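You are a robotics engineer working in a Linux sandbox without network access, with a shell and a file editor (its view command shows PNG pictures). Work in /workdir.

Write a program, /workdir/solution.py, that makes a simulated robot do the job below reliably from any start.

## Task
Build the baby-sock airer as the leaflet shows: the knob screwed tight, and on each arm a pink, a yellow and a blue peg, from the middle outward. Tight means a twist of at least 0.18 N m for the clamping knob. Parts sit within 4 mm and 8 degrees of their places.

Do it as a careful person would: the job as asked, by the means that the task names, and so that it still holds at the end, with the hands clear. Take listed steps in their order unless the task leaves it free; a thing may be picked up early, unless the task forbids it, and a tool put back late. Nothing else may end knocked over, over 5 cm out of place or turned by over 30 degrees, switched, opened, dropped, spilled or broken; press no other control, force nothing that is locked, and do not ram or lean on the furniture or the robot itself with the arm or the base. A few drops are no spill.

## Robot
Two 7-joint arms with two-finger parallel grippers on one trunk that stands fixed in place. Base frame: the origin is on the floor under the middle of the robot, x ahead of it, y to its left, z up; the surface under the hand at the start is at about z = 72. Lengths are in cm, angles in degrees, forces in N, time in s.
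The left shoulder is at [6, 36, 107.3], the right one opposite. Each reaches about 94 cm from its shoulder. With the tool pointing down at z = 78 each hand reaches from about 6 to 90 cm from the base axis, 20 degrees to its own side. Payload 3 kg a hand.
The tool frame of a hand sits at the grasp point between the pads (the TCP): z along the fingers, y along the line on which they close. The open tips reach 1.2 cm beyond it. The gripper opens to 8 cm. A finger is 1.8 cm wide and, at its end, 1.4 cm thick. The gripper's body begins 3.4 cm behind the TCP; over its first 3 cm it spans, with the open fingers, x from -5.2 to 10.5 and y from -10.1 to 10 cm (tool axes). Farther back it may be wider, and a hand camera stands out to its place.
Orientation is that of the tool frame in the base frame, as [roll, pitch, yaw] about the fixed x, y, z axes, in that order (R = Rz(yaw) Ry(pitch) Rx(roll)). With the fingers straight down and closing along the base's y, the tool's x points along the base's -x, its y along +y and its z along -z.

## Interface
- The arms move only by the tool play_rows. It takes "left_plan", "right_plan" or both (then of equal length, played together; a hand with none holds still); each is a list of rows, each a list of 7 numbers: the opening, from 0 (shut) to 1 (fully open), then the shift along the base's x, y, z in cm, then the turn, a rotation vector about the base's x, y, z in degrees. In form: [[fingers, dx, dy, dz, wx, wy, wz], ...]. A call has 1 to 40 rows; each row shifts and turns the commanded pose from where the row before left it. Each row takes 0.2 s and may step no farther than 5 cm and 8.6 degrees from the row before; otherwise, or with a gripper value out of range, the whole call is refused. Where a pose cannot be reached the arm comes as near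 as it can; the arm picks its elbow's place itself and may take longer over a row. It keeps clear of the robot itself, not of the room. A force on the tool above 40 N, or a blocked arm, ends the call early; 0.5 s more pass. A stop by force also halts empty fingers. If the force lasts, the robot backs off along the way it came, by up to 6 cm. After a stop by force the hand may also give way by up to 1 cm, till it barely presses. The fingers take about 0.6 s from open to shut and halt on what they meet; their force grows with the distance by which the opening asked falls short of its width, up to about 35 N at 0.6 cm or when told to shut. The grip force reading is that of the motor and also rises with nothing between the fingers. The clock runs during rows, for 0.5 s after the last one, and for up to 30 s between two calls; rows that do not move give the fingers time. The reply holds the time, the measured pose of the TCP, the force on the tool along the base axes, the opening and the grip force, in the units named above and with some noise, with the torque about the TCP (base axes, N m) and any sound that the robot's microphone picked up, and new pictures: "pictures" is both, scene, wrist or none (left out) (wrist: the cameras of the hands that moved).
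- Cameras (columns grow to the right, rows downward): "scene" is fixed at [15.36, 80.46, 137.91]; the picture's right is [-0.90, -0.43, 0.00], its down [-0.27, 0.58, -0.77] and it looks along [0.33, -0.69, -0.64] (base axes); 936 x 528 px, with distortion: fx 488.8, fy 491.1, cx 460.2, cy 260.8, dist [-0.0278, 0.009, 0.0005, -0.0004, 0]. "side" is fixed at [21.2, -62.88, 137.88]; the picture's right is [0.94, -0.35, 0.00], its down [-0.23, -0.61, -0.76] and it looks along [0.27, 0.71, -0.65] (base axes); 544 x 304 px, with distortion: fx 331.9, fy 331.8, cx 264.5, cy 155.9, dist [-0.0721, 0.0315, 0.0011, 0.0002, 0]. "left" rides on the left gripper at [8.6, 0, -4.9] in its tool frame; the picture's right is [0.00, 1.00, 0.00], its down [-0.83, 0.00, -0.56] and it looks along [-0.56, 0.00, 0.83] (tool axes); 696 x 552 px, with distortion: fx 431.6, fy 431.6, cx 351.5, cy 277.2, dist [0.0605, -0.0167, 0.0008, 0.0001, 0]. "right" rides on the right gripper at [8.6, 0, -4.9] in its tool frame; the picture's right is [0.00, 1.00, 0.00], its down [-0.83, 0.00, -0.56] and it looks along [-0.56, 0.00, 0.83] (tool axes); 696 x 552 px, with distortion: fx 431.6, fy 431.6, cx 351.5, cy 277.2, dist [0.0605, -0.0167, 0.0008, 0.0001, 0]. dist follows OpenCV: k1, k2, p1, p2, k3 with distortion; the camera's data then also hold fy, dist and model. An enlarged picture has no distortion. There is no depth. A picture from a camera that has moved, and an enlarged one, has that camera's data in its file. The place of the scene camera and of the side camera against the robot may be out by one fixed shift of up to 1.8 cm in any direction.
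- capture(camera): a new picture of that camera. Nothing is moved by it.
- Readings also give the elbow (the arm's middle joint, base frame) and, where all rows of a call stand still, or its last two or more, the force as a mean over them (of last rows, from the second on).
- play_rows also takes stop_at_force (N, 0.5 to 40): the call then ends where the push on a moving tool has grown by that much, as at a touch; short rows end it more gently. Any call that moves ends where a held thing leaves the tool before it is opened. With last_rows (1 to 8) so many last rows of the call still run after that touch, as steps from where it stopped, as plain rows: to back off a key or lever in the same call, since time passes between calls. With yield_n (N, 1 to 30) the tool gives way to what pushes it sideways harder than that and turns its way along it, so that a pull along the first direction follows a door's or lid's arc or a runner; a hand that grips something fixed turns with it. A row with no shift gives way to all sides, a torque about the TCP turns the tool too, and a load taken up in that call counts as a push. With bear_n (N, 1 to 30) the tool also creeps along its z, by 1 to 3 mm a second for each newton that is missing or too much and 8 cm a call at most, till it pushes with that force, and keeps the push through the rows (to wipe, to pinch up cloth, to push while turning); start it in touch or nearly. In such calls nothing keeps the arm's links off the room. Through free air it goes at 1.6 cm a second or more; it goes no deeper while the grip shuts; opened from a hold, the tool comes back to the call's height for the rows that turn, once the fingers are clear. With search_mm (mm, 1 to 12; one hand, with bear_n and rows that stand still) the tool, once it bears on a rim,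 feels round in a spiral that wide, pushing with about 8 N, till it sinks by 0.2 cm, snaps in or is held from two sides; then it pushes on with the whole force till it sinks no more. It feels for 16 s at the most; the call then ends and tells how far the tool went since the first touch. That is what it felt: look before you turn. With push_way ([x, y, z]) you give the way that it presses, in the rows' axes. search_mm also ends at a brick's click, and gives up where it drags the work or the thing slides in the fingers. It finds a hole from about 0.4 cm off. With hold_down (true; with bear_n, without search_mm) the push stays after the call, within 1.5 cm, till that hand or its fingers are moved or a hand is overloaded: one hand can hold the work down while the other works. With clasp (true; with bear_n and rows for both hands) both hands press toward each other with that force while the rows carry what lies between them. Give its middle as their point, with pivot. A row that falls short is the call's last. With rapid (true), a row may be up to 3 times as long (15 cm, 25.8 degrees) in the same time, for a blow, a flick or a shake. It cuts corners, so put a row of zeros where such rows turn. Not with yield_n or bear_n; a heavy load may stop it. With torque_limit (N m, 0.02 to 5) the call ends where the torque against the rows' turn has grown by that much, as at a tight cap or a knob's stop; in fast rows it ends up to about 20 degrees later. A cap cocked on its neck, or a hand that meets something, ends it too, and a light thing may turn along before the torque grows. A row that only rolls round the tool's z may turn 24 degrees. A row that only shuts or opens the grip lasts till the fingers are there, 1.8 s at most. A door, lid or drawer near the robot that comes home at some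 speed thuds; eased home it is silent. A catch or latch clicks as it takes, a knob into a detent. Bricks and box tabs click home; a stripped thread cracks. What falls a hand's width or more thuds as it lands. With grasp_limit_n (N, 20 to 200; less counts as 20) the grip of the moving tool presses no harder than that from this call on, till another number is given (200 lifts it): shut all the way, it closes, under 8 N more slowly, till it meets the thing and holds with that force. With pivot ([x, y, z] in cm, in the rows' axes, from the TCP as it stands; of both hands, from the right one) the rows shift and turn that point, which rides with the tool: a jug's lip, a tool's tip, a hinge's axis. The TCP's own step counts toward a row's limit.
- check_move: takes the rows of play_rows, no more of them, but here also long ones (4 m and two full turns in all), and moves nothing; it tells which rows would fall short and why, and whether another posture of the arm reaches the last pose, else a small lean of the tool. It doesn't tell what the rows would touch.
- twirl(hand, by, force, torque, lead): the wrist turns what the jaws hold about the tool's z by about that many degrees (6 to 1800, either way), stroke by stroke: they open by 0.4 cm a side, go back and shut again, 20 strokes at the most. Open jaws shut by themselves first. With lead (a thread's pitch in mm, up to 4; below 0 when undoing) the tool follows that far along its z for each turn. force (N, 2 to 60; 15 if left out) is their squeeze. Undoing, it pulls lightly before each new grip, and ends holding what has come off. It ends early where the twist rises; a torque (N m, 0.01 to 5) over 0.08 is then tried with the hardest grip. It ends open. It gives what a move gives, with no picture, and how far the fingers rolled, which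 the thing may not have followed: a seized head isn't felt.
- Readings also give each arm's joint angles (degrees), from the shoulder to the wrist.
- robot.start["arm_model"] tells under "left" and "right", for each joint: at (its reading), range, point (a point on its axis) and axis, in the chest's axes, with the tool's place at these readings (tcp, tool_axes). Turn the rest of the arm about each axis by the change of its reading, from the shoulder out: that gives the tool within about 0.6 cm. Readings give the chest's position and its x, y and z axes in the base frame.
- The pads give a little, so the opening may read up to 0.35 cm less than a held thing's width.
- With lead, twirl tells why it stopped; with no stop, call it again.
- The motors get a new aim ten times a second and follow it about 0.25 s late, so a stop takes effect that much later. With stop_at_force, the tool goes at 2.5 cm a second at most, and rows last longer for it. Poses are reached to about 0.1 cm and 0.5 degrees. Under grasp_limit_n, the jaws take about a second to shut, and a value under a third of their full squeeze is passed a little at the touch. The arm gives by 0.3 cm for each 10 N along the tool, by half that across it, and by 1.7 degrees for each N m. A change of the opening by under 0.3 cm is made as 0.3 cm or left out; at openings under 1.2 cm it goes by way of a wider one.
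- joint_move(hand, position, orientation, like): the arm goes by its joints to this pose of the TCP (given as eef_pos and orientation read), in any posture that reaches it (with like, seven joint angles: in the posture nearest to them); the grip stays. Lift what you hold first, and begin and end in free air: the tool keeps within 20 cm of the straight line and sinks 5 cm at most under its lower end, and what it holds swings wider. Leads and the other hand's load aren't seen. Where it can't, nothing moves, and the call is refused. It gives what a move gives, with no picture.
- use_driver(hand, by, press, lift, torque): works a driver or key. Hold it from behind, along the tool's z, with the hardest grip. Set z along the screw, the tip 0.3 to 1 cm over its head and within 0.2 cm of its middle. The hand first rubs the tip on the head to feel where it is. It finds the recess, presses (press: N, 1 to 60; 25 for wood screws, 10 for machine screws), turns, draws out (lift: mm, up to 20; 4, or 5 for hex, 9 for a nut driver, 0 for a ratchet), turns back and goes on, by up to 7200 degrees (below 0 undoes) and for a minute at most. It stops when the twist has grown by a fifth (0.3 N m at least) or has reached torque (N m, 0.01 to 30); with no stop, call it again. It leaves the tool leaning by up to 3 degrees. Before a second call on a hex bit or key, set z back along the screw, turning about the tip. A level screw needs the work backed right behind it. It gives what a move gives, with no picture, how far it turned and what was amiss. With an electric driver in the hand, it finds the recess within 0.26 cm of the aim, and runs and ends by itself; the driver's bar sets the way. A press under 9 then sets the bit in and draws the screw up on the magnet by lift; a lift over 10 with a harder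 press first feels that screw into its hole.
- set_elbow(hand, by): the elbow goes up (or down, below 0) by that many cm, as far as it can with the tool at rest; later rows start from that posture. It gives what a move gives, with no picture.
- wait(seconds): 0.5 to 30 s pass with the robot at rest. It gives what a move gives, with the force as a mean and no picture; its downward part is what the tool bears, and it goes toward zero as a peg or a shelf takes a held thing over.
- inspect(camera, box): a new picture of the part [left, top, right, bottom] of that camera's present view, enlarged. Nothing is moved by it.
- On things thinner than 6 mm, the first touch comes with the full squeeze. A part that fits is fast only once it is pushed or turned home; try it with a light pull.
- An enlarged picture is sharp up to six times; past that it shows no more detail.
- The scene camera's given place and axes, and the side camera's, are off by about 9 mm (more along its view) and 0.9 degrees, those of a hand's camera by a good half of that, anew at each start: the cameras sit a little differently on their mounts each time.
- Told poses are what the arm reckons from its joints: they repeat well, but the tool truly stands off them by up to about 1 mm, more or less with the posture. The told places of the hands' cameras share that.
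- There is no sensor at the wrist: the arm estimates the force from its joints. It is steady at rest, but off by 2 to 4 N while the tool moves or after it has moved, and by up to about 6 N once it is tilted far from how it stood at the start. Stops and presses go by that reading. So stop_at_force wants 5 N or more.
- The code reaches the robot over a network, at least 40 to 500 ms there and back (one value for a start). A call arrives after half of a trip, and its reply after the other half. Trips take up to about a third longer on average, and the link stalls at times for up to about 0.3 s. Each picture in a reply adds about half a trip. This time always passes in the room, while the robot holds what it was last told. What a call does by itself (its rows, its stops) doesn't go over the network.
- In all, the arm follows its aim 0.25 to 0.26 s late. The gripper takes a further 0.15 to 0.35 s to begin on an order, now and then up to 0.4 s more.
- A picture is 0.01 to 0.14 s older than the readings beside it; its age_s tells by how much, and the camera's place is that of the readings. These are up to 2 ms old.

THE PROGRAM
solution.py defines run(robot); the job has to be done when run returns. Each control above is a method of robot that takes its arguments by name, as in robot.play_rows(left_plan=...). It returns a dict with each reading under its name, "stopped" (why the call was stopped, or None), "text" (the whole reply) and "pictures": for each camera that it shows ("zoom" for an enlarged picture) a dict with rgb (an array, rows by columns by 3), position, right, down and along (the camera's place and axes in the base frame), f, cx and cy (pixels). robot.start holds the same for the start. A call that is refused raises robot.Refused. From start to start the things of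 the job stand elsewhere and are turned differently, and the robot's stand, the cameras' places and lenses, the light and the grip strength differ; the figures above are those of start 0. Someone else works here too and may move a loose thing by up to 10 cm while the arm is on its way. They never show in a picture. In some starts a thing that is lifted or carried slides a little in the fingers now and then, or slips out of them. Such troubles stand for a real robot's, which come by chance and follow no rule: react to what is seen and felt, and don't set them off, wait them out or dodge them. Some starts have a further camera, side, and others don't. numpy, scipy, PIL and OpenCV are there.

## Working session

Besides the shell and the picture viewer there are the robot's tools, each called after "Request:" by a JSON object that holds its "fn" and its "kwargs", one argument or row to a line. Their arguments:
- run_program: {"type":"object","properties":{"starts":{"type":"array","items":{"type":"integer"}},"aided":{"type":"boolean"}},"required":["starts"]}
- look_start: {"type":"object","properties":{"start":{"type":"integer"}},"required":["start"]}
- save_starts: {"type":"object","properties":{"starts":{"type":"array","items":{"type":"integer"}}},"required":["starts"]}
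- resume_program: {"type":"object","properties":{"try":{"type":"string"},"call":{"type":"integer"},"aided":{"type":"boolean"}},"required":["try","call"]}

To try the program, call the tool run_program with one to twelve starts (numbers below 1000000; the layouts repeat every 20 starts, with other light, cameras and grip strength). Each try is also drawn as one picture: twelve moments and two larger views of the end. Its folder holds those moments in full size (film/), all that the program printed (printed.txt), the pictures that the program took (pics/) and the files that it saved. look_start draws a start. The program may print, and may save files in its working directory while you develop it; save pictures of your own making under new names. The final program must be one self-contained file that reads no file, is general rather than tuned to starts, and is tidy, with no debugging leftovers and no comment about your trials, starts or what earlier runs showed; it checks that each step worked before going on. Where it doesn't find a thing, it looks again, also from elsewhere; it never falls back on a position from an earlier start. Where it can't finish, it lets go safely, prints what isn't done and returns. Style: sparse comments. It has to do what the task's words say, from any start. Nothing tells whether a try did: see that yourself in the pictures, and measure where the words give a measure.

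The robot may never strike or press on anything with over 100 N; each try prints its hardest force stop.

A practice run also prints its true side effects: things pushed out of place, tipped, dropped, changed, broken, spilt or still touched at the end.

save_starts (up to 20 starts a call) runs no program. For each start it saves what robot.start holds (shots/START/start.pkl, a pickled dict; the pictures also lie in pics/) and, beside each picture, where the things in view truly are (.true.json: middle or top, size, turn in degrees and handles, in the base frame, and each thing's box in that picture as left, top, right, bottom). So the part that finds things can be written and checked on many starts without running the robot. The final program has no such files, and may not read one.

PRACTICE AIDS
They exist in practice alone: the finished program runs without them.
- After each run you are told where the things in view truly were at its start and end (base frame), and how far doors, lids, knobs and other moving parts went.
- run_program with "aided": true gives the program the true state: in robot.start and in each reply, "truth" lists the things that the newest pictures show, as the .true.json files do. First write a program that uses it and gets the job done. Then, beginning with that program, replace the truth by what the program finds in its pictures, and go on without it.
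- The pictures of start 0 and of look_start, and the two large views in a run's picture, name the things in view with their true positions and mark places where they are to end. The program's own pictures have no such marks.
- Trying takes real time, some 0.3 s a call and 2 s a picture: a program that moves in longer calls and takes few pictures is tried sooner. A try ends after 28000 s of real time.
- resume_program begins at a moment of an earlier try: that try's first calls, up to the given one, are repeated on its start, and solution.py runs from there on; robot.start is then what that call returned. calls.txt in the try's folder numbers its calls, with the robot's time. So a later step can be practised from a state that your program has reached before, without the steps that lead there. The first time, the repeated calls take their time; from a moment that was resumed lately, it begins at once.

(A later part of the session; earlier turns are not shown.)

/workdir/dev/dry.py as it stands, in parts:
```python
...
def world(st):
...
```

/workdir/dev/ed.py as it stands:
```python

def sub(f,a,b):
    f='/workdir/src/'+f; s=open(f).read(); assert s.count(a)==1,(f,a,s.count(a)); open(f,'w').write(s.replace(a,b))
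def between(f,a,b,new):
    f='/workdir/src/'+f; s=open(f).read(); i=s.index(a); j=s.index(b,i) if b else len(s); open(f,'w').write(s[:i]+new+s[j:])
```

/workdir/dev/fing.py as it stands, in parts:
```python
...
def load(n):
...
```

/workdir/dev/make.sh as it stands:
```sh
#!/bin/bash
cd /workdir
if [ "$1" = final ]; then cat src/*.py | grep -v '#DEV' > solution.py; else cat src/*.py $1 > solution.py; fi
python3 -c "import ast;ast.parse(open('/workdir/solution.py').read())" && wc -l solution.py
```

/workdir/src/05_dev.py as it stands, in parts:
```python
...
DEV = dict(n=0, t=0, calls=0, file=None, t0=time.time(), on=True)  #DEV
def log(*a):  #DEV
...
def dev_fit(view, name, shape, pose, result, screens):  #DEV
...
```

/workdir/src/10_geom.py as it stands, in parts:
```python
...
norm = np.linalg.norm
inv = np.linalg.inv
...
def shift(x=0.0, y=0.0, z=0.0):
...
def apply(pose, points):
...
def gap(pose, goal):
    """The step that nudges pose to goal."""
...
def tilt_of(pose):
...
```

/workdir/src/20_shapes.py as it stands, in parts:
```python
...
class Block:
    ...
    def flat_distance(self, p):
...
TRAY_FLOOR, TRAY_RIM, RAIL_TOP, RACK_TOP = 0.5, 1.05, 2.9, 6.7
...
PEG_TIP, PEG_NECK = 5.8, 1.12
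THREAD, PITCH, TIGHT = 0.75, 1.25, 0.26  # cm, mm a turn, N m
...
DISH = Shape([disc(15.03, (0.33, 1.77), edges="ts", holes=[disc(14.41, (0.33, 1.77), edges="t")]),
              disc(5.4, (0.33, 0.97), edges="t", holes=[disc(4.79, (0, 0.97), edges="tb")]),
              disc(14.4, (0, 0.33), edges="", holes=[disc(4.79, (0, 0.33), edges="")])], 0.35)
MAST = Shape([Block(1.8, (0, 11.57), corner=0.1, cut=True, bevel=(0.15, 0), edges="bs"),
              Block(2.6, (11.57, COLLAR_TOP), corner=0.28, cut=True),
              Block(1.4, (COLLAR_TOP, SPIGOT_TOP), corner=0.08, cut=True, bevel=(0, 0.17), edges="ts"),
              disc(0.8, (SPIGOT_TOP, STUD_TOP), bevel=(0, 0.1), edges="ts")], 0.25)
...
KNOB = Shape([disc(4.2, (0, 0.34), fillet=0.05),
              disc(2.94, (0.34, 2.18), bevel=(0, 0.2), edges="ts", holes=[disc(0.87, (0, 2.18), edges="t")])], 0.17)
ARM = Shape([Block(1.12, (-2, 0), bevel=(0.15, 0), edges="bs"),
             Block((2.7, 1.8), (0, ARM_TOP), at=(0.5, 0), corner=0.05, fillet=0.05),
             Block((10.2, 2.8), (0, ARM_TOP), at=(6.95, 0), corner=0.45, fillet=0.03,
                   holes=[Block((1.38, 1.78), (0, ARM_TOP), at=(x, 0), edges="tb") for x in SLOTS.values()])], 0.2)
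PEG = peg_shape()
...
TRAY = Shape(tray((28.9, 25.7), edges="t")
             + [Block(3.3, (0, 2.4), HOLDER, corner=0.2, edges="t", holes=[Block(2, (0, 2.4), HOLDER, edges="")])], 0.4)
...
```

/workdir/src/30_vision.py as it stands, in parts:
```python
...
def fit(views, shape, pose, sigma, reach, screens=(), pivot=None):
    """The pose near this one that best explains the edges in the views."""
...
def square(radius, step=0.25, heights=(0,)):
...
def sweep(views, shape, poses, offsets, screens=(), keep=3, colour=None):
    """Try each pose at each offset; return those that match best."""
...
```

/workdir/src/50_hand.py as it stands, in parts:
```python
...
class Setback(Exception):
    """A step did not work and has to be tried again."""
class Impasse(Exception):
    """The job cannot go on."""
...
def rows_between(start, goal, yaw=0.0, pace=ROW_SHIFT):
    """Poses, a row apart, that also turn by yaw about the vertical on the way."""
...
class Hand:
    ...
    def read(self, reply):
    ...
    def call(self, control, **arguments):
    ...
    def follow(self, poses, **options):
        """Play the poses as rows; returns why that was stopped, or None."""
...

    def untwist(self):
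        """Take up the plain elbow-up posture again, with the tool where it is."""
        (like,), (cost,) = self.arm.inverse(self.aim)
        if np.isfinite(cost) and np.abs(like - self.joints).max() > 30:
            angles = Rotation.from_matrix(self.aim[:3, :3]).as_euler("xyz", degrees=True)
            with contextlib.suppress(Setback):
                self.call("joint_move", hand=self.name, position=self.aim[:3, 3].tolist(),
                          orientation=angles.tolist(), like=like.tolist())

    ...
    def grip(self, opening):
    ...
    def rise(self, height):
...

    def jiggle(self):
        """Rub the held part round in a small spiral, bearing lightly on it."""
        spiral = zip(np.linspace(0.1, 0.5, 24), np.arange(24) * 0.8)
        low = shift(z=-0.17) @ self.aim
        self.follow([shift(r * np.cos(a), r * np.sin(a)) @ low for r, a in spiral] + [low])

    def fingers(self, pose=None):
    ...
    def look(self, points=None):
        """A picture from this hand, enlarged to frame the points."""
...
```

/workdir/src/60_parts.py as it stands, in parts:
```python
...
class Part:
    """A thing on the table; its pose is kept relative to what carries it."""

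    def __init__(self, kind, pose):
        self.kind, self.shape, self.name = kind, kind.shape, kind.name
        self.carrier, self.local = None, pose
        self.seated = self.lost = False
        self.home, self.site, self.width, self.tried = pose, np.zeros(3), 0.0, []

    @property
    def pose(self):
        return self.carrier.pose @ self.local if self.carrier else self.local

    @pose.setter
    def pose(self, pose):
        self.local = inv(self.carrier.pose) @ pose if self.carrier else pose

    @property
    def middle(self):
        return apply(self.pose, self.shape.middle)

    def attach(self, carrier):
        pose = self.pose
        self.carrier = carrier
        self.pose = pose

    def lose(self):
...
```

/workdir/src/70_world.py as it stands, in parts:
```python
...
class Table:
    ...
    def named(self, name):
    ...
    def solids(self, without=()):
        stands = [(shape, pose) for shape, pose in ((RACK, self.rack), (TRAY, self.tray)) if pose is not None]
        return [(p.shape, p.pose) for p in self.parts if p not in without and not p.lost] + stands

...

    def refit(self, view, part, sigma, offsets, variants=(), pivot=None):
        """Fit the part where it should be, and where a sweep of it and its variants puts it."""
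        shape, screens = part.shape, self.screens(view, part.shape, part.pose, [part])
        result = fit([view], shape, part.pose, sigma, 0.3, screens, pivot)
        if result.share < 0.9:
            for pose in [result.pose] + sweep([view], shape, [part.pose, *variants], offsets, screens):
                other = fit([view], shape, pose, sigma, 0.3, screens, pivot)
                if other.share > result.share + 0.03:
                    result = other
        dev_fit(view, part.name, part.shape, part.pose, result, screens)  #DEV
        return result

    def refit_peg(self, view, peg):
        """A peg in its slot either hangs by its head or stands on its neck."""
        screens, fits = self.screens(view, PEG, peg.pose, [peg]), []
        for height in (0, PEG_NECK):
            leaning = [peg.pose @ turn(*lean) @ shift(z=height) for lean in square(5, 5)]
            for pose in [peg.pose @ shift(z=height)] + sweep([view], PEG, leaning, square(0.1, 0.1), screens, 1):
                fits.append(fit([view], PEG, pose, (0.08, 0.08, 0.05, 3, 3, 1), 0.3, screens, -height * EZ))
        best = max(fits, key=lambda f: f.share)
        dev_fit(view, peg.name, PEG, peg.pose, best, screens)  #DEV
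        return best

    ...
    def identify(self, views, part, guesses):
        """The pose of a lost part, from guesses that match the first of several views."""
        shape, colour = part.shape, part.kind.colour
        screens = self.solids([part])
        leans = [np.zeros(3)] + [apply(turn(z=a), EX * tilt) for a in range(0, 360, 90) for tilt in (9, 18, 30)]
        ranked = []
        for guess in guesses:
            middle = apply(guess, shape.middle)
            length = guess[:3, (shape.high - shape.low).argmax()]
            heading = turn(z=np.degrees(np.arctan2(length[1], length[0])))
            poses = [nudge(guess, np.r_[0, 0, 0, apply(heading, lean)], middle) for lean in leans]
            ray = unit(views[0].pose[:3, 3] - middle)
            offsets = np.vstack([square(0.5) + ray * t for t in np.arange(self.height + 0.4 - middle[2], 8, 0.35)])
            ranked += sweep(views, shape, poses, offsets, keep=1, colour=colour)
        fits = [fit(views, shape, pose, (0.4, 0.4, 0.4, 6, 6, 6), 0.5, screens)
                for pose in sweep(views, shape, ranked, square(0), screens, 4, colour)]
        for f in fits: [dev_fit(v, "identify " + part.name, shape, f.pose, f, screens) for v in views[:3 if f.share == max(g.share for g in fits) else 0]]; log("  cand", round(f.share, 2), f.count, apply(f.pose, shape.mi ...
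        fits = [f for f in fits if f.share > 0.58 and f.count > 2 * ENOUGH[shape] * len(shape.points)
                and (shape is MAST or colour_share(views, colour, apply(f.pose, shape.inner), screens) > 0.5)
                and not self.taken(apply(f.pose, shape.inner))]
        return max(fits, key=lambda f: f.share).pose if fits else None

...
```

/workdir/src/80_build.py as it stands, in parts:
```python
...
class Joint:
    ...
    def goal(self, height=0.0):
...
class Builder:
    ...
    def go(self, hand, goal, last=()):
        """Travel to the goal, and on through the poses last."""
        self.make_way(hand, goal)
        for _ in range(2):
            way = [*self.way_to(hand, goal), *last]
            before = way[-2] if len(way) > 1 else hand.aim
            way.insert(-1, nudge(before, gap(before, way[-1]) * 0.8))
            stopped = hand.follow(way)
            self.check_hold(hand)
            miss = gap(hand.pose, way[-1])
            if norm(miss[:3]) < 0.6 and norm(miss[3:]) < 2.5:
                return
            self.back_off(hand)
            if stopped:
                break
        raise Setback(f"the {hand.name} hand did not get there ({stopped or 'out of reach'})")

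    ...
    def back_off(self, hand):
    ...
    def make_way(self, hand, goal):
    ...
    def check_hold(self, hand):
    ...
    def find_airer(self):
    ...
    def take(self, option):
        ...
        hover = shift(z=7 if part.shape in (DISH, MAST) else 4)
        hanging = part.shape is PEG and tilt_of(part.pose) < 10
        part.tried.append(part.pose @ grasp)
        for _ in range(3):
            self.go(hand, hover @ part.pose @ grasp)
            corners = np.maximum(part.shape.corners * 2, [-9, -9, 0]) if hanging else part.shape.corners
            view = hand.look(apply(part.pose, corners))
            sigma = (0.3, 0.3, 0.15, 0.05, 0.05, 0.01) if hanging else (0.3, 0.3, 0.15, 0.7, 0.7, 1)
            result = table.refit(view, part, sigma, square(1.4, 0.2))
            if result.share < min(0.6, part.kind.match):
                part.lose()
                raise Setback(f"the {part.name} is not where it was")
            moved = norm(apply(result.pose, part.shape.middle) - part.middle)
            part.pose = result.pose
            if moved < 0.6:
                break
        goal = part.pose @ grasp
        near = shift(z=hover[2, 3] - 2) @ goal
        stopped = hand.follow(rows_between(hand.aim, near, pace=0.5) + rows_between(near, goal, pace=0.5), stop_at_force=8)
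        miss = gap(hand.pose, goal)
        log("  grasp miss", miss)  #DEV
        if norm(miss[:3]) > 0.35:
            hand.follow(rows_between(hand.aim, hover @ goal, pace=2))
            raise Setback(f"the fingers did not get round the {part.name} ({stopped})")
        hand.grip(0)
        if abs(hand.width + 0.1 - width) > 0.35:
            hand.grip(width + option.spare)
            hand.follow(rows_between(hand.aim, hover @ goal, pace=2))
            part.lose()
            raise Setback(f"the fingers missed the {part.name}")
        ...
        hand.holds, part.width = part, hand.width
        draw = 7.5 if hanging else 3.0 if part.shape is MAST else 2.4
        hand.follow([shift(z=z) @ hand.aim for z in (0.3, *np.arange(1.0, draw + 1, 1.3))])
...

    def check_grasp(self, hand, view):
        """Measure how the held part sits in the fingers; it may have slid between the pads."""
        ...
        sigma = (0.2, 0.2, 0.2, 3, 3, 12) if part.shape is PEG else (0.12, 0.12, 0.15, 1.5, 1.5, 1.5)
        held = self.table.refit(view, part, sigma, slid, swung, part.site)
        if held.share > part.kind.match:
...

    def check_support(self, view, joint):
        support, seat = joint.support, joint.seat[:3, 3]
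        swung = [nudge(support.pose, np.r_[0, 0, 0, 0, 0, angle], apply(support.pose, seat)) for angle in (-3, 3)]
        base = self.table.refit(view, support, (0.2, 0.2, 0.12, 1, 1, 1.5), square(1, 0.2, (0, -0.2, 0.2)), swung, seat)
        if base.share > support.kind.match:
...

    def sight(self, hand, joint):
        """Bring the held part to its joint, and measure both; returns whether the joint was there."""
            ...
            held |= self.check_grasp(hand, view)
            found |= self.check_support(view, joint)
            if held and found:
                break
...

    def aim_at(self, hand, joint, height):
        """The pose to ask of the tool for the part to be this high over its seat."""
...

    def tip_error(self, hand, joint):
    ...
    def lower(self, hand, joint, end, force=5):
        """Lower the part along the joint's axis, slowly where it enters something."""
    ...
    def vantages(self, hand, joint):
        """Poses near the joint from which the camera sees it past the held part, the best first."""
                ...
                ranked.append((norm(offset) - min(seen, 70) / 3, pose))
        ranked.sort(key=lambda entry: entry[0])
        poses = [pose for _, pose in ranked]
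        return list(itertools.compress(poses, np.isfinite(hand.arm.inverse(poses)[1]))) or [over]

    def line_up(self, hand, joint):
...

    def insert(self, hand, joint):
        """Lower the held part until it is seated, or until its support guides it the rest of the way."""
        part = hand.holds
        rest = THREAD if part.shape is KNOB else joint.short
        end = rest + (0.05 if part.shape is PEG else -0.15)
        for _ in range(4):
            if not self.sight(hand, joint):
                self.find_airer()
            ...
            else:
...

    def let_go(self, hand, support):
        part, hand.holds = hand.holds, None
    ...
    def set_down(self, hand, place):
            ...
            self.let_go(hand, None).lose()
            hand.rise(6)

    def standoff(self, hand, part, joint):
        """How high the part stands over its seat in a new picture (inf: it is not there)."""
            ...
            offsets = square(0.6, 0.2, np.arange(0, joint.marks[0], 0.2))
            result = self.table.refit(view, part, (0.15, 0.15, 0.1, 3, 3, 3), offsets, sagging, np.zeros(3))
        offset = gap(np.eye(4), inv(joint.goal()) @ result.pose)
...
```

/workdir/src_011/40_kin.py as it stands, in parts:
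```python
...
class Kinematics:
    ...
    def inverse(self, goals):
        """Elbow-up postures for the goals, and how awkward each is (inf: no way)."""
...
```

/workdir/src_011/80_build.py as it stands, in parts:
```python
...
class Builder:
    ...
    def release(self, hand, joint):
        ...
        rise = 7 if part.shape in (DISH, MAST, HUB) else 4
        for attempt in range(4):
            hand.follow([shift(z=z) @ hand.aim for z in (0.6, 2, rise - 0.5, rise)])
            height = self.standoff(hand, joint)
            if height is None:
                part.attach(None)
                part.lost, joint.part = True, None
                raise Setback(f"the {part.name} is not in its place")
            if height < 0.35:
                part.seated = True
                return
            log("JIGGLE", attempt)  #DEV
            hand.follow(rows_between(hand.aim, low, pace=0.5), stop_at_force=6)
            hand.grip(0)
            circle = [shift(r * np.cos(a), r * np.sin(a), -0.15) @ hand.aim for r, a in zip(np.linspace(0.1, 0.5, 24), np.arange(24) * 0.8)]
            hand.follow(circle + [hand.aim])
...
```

Request:
{"fn": "run_program", "kwargs": {
  "starts": [0]
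}}

```text
start 0: the program ran to its end; ended at 16 s after 7 calls; force stops 0; side effects: none; picture: runs/026_start0/film.png
truly, at the start (base frame, cm): weighted airer foot middle [46.9, 9.1, 74.3], turned -20.0 degrees; drip dish middle [46.3, 44.0, 73.4], turned -88.0 degrees; square mast middle [32.8, 31.6, 80.8], turned -88.0 degrees; square hub middle [33.9, 49.4, 73.6], turned 83.0 degrees; airer arm middle [50.3, -11.7, 74.4], turned -4.0 degrees; pink hanging peg middle [32.7, -17.5, 76.4], turned -94.0 degrees; yellow hanging peg middle [38.5, -13.9, 76.4], turned -94.0 degrees; blue hanging peg middle [33.2, -9.5, 76.4], turned -94.0 degrees; airer arm middle [49.9, -17.6, 74.4], turned -4.0 degrees; pink hanging peg middle [31.9, -29.5, 76.4], turned -94.0 degrees; yellow hanging peg middle [37.8, -25.9, 76.4], turned -94.0 degrees; blue hanging peg middle [32.4, -21.5, 76.4], turned -94.0 degrees; airer arm middle [49.5, -23.6, 74.4], turned -4.0 degrees; pink hanging peg middle [38.3, -17.9, 76.4], turned -94.0 degrees; yellow hanging peg middle [32.9, -13.5, 76.4], turned -94.0 degrees; blue hanging peg middle [38.8, -9.9, 76.4], turned -94.0 degrees
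truly, at the end (base frame, cm): weighted airer foot middle [46.9, 9.1, 74.3], turned -20.0 degrees; drip dish middle [46.3, 44.0, 73.4], turned -88.0 degrees; square mast middle [32.8, 31.6, 80.8], turned -88.0 degrees; square hub middle [33.9, 49.4, 73.6], turned 83.0 degrees; airer arm middle [50.3, -11.7, 74.4], turned -4.0 degrees; pink hanging peg middle [32.7, -17.5, 76.4], turned -94.0 degrees; yellow hanging peg middle [38.5, -13.9, 76.4], turned -94.0 degrees; blue hanging peg middle [33.2, -9.5, 76.4], turned -94.0 degrees; airer arm middle [49.9, -17.6, 74.4], turned -4.0 degrees; pink hanging peg middle [31.9, -29.5, 76.4], turned -94.0 degrees; yellow hanging peg middle [37.8, -25.9, 76.4], turned -94.0 degrees; blue hanging peg middle [32.4, -21.5, 76.4], turned -94.0 degrees; airer arm middle [49.5, -23.6, 74.4], turned -4.0 degrees; pink hanging peg middle [38.3, -17.9, 76.4], turned -94.0 degrees; yellow hanging peg middle [32.9, -13.5, 76.4], turned -94.0 degrees; blue hanging peg middle [38.8, -9.9, 76.4], turned -94.0 degrees
refused it found no way there; nothing moved [ 40.17  19.49 100.67]
2.7 [ 42.19 -12.88  99.84] [-24.5 -19.5  59.5 139.9   6.5  59.1 -75.5]
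  swing [0.07 0.43 2.13]
   5.3 [ 42.22 -12.9   99.84] [ 35.9  -9.7   0.4 139.6 -12.1  60.  -60.6] [0.7 0.2 1. ]
   [ 42.19 -12.89 101.85] [ 35.9 -11.4   0.6 138.3 -11.6  63.  -61.3] [ 0.  -0.8 -1. ]
10.6 [ 45.63   1.46 117.08] [-67.2  26.9 118.2 119.6 -22.6  59.9 -28.3]
  swing [ 1.06  1.87 14.67]
   14.9 [ 45.62   1.43 117.09] [ 40.4 -11.2   1.1 120.5   8.1  56.7 -50.1] [-1.3  1.7  0.6]
   [ 45.6    1.43 119.08] [ 40.3 -11.6   1.2 118.    7.8  59.6 -49.8] [-0.4  0.6 -0.9]
```

```bash
cd /workdir && cp -r src src_012 && python3 - <<'E'
exec(open('dev/ed.py').read())
# hand
sub('50_hand.py','''    def jiggle(self):''','''    def load(self, seconds):
        """The downward pull on the tool after this long at rest."""
        self.call("wait", seconds=seconds)
        return -self.force[2]

    def jiggle(self):''')
# table
between('70_world.py','    def refit(self, view','    def refit_peg','''    def straddles_rim(self, part):
        """Whether the part sits level across the tray's rim, and so may be wedged on it."""
        if self.tray is None or tilt_of(part.pose) > 5:
            return False
        points = apply(inv(self.tray) @ part.pose, part.shape.inner)
        outside = TRAY.blocks[0].flat_distance(points[points[:, 2] < TRAY_RIM + 0.2]) > 0
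        return 0 < outside.sum() < len(outside)

    def refit(self, views, part, sigma, offsets, variants=(), pivot=None):
        """Fit the part where it should be, and where a sweep of it and its variants puts it."""
        shape, screens = part.shape, self.screens(views[-1], part.shape, part.pose, [part])
        result = fit(views, shape, part.pose, sigma, 0.3, screens, pivot)
        if result.share < 0.9:
            for pose in [result.pose] + sweep(views, shape, [part.pose, *variants], offsets, screens):
                other = fit(views, shape, pose, sigma, 0.3, screens, pivot)
                if other.share > result.share + 0.03:
                    result = other
        for view in views: dev_fit(view, part.name, part.shape, part.pose, result, screens)  #DEV
        return result

''')
sub('70_world.py',"return max(fits, key=lambda f: f.share).pose if fits else None","return max(fits, key=lambda f: (f.share - 0.5) * np.sqrt(f.count)).pose if fits else None")
sub('70_world.py','''        return [(p.shape, p.pose) for p in self.parts if p not in without and not p.lost] + stands''','''        return [(p.shape, p.pose) for p in self.parts if p not in without and not p.lost] + stands''')
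# builder
sub('80_build.py',"result = table.refit(view, part, sigma","result = table.refit([view], part, sigma")
sub('80_build.py',"result = self.table.refit(view, part, (0.15","result = self.table.refit([view], part, (0.15")
sub('80_build.py',"held = self.table.refit(view, part","held = self.table.refit([view], part")
sub('80_build.py',"def check_support(self, view, joint):","def check_support(self, views, joint):")
sub('80_build.py',"base = self.table.refit(view, support","base = self.table.refit(views, support")
sub('80_build.py',"            self.check_support(view, joint)\n            result","            self.check_support([view], joint)\n            result")
E
grep -n "\.fingers" src/*.py | cut -c1-170
```

```text
src/05_dev.py:18:    if DEV['on']: pickle.dump(dict(n=view.n, name=name, shape=shape_name(shape), start=pose, pose=result.pose, cam=view.pose, screens=[(shape_name(s), p)
src/30_vision.py:163:    pairs = [(view, shape, [*view.fingers, *screens]) for view in views]
src/30_vision.py:183:    trace = Trace(view, shape, local, [*view.fingers, *screens], most=130)
src/30_vision.py:259:        u, v = uv[view.inside(uv) & view.unhidden(points, [*view.fingers, *screens])].round().astype(int).T
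src/50_hand.py:176:        view.hand, view.width, view.fingers = self, self.width, self.fingers()
src/80_build.py:487:                screens = [(part.shape, pose @ part.local), *hand.fingers(pose),
```

```bash
cd /workdir && python3 - <<'E'
exec(open('dev/ed.py').read())
between('80_build.py','    def sight(self','    def aim_at','''    def sight(self, hand, joint, wanted):
        """Measure the held part, and its joint from so many sides; returns whether the joint was there."""
        part, views, held = hand.holds, [], False
        for pose in self.vantages(hand, joint)[:3]:
            self.go(hand, shift(z=1.5) @ pose, [pose])
            target = apply(joint.goal(joint.marks[0]), joint.tip)
            view = hand.look(np.vstack([apply(part.pose, part.shape.corners), target + square(2.5, 2.5)]))
            held |= self.check_grasp(hand, view)
            view.fingers.append((part.shape, part.pose))
            if self.check_support([*views, view], joint):
                views.append(view)
            if held and len(views) >= wanted:
                break
        return bool(views)

''')
sub('80_build.py','''        ranked.sort(key=lambda entry: entry[0])
        poses = [pose for _, pose in ranked]
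        return list(itertools.compress(poses, np.isfinite(hand.arm.inverse(poses)[1]))) or [over]
''','''        poses, apart = [pose for _, pose in sorted(ranked, key=lambda entry: entry[0])], []
        for pose in itertools.compress(poses, np.isfinite(hand.arm.inverse(poses)[1])):
            if all(norm(gap(pose, other)[:2]) > 4 for other in apart):
                apart.append(pose)
        return apart or [over]
''')
sub('80_build.py','''    def insert(self''','''    def tenon_enters(self, hand, joint):
        """Dip an arm's tenon into its mortise; where it catches, the arm swivels in the fingers instead."""
        self.lower(hand, joint, joint.marks[0] - 0.8, force=7)
        self.check_grasp(hand, hand.look(apply(hand.holds.pose, ARM.corners)))
        log("  tenon", self.tip_error(hand, joint))  #DEV
        return self.tip_error(hand, joint)[2] < joint.marks[0] - 0.4

    def insert(self''')
between('80_build.py','''        for _ in range(4):
            if not self.sight(''','    def let_go','''        for attempt in range(4):
            if not self.sight(hand, joint, 2 if attempt or part.shape is ARM else 1):
                self.find_airer()
                continue
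            self.line_up(hand, joint)
            if (part.shape is not ARM or self.tenon_enters(hand, joint)) and self.sink(hand, joint):
                return
            log("NOTE caught", part.name)  #DEV
            lift = joint.marks[0] + joint.sight - self.tip_error(hand, joint)[2]
            hand.follow(rows_between(hand.aim, shift(*joint.goal()[:3, 2] * lift) @ hand.aim, pace=1.0))
            self.check_hold(hand)
        raise Setback(f"the {part.name} does not go in")

''')
sub('80_build.py','''    def insert(self, hand, joint):
        """Lower the held part until it is seated, or until its support guides it the rest of the way."""
        part = hand.holds
        rest = THREAD if part.shape is KNOB else joint.short
        end = rest + (0.05 if part.shape is PEG else -0.15)
''','''    def sink(self, hand, joint):
        """Lower the held part until it is seated, or until its support guides it the rest of the way."""
        shape, force = hand.holds.shape, 5
        rest = THREAD if shape is KNOB else joint.short
        for _ in range(4):
            height = self.lower(hand, joint, rest + (0.05 if shape is PEG else -0.15), force)
            if height < rest + 0.25:
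                break
            if shape is PEG and height < PEG_NECK + 0.4:
                log("JIGGLE", _)  #DEV
                hand.jiggle()
            elif force == 5:
                force = 7
            else:
                return False
        # A peg that still stands on its neck drops in once it is let go, or else is taken again.
        return True

    def insert(self, hand, joint):
        part = hand.holds
''')
sub('80_build.py','''        hand.grip(0)
        if abs(hand.width + 0.1 - width)''','''        low, wedged = hand.aim, table.straddles_rim(part)
        if wedged:
            empty = self.weigh(hand)
            hand.follow(rows_between(hand.aim, low, pace=0.25))
        hand.grip(0)
        if abs(hand.width + 0.1 - width)''')
sub('80_build.py','''        draw = 7.5 if''','''        if wedged:
            self.work_loose(hand, empty)
        draw = 7.5 if''')
sub('80_build.py','''    def check_grasp(self''','''    def weigh(self, hand):
        hand.follow(rows_between(hand.aim, shift(z=1) @ hand.aim, pace=0.25))
        return hand.load(1)

    def work_loose(self, hand, empty):
        """Hold a wedged part up a little, until the tray's own weight has drawn the tray off it."""
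        low = hand.aim
        load = laden = self.weigh(hand)
        for _ in range(40):
            self.check_hold(hand)
            log("NOTE wedged", empty, load)  #DEV
            if load < max(empty + 0.9, laden - 1.5):
                return
            load = hand.load(30)
        hand.follow(rows_between(hand.aim, low, pace=0.25))
        part = self.let_go(hand, None)
        hand.rise(6)
        raise Impasse(f"the {part.name} is stuck on the tray")

    def check_grasp(self''')
sub('80_build.py','''        self.make_way(hand, goal)
        for _ in range(2):
            way = [*self.way_to''','''        self.make_way(hand, goal)
        if hand.twisted() and not hand.holds:
            self.back_off(hand)
        for _ in range(2):
            way = [*self.way_to''')
sub('50_hand.py','''    def untwist(self):''','''    def twisted(self):
        return abs(self.joints[2]) > 45

    def untwist(self):''')
sub('80_build.py','''        hand.rise(6)
        hand.untwist()
''','''        hand.rise(6)
        self.back_off(hand)
''')
E
sed -n '/    def take(self/,/    def weigh/p' src/80_build.py | wc -l; grep -h "twirl" runs/012_start2[15]/log.txt | cut -c1-130 | head -4
```

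```text
51
[122 280]     . twirl l 0 [49.73  7.17 91.24] F [ 2.1  0.9 -3.5] w 4.44 q [   1   11   32  132   -8   39 -190]  {'fingers rolled':
[123 343]     . twirl l 0 [49.8   7.21 91.05] F [ 0.   1.5 -1.7] w 4.24 q [  -4   12   37  132  -11   39 -188]  {'fingers rolled':
[124 379]     . twirl l 0 [49.76  7.27 90.95] F [ 0.   0.8 -2.5] w 4.24 q [  5  11  28 133  -7  38 -35] the twist at the wrist ros
[122 303]     . twirl l 0 [49.19  8.2  91.37] F [-0.4 -1.7 -0.6] w 4.52 q [  12    8   20  135   -4   37 -182]  {'fingers rolled':
```

```bash
cd /workdir && python3 - <<'E'
exec(open('dev/ed.py').read())
between('80_build.py','    def take(self','    def weigh(self','''    def reach_for(self, option):
        """Look at the part from just above it, and put the open fingers round it."""
        hand, part, grasp = option.hand, option.part, option.grasp
        hand.opening = min(8.0, option.width + option.spare)
        hover = shift(z=7 if part.shape in (DISH, MAST) else 4)
        for _ in range(3):
            self.go(hand, hover @ part.pose @ grasp)
            corners = np.maximum(part.shape.corners * 2, [-9, -9, 0]) if part.hangs else part.shape.corners
            view = hand.look(apply(part.pose, corners))
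            sigma = (0.3, 0.3, 0.15, 0.05, 0.05, 0.01) if part.hangs else (0.3, 0.3, 0.15, 0.7, 0.7, 1)
            result = self.table.refit([view], part, sigma, square(1.4, 0.2))
            if result.share < min(0.6, part.kind.match):
                part.lose()
                raise Setback(f"the {part.name} is not where it was")
            moved = norm(apply(result.pose, part.shape.middle) - part.middle)
            part.pose = result.pose
            if moved < 0.6:
                break
        goal = part.pose @ grasp
        near = shift(z=hover[2, 3] - 2) @ goal
        way = rows_between(hand.aim, near, pace=0.5) + rows_between(near, goal, pace=0.5)
        stopped = hand.follow(way, stop_at_force=8)
        log("  grasp miss", gap(hand.pose, goal))  #DEV
        if norm(gap(hand.pose, goal)[:3]) > 0.35:
            hand.rise(hover[2, 3])
            raise Setback(f"the fingers did not get round the {part.name} ({stopped})")

    def close_on(self, option):
        hand, part, opening = option.hand, option.part, option.hand.opening
        hand.grip(0)
        if abs(hand.width + 0.1 - option.width) > 0.35:
            hand.grip(opening)
            hand.rise(6)
            part.lose()
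            raise Setback(f"the fingers missed the {part.name}")
        part.home = part.pose
        part.site = min((site[0] for site in part.kind.sites), key=lambda point: norm(point - option.grasp[:3, 3]))
        part.attach(hand)
        part.local = shift(y=-apply(part.local, part.site)[1]) @ part.local
        hand.holds, part.width = part, hand.width

    def take(self, option):
        self.busy, hand, part = option.hand, option.hand, option.part
        part.tried.append(part.pose @ option.grasp)
        self.make_way(hand, option.joint.goal())
        self.reach_for(option)
        if self.table.straddles_rim(part):
            self.work_loose(option)
        else:
            self.close_on(option)
        draw = 7.5 if part.hangs else 3.0 if part.shape is MAST else 2.4
        hand.follow([shift(z=z) @ hand.aim for z in (0.3, *np.arange(1.0, draw + 1, 1.3))])
        self.check_hold(hand)
        dev_drop(self, option)  #DEV

''')
between('80_build.py','    def weigh(self','    def check_grasp','''    def work_loose(self, option):
        """Hold a wedged part up a little, until the tray's own weight has drawn the tray off it."""
        hand, low = option.hand, option.hand.aim
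        up = rows_between(low, shift(z=1) @ low, pace=0.25)
        hand.follow(up)
        empty = hand.load(1)
        hand.follow(rows_between(hand.aim, low, pace=0.25))
        self.close_on(option)
        hand.follow(up)
        load = laden = hand.load(1)
        for _ in range(40):
            self.check_hold(hand)
            log("NOTE wedged", empty, load)  #DEV
            if load < max(empty + 0.9, laden - 1.5):
                return
            load = hand.load(30)
        hand.follow(rows_between(hand.aim, low, pace=0.25))
        self.let_go(hand, None)
        hand.rise(6)
        raise Impasse(f"the {option.part.name} is stuck on the tray")

''')
sub('60_parts.py','''    def attach(self''','''    @property
    def hangs(self):
        return self.shape is PEG and tilt_of(self.pose) < 10

    def attach(self''')
open('src/05_dev.py','a').write('def dev_drop(builder, option): pass  #DEV\n')
E
for f in runs/0{09,10,11,12}_*/log.txt; do n=$(grep -c "SETBACK" $f); [ $n -gt 0 ] && echo "$(echo $f | cut -d/ -f2): $(grep SETBACK $f | sed 's/.*SETBACK the //' | head -3 | tr '\n' ';' | cut -c1-120)"; done; ls -d runs/0{09,10,11,12}_* | sed 's/.*runs.//' | tr '\n' ' '; grep -l "DROP\|left the fingers" runs/00*/printed.txt
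```

```text
009_start0: left hand did not get there (stopped in row 14 (left hand): the force on the tool passed its limit at 58 N (the readings
009_start18: pink peg has moved in the fingers;
009_start2: pink peg does not go in;
011_start1: blue peg does not go in;
011_start10: dish left the fingers;arm left the fingers;
011_start13: fingers did not get round the hub (stopped in row 8 (left hand): the force on the tool changed by as much as was asked; 
011_start19: yellow peg is not in its place;yellow peg cannot be found;
011_start5: mast is not where it was;mast cannot be found;
011_start6: arm is not where it was;[91 202] SETBACK no hand can take the arm to its place;
011_start9: left hand did not get there (out of reach);left hand did not get there (out of reach);
012_start21: hub is not where it was;
012_start30: hub left the fingers;
012_start32: arm is not in its place;
012_start37: arm is not where it was;
012_start44: knob left the fingers;
009_start0 009_start18 009_start2 010_start0 011_start1 011_start10 011_start11 011_start13 011_start14 011_start19 011_start3 011_start5 011_start6 011_start7 011_start8 011_start9 012_start21 012_start25 012_start26 012_start27 012_start30 012_start32 012_start35 012_start36 012_start37 012_start42 012_start44 012_start59 
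```

```bash
cd /workdir && dev/make.sh && python3 - <<'E'
exec(open('/workdir/dev/dry.py').read().split("if __name__")[0])
b=world(4); t=b.table
k=t.named('knob')[0]; print([ (p.name,t.straddles_rim(p)) for p in t.parts if 'peg' not in p.name]); k.pose=shift(66.32,18.72,72.8); print(t.straddles_rim(k))
E
```

```text
1963 solution.py
[('foot', np.False_), ('dish', np.False_), ('mast', np.False_), ('hub', np.False_), ('arm', np.False_), ('arm', np.False_), ('arm', np.False_), ('arm', np.False_), ('knob', np.False_)]
True
```

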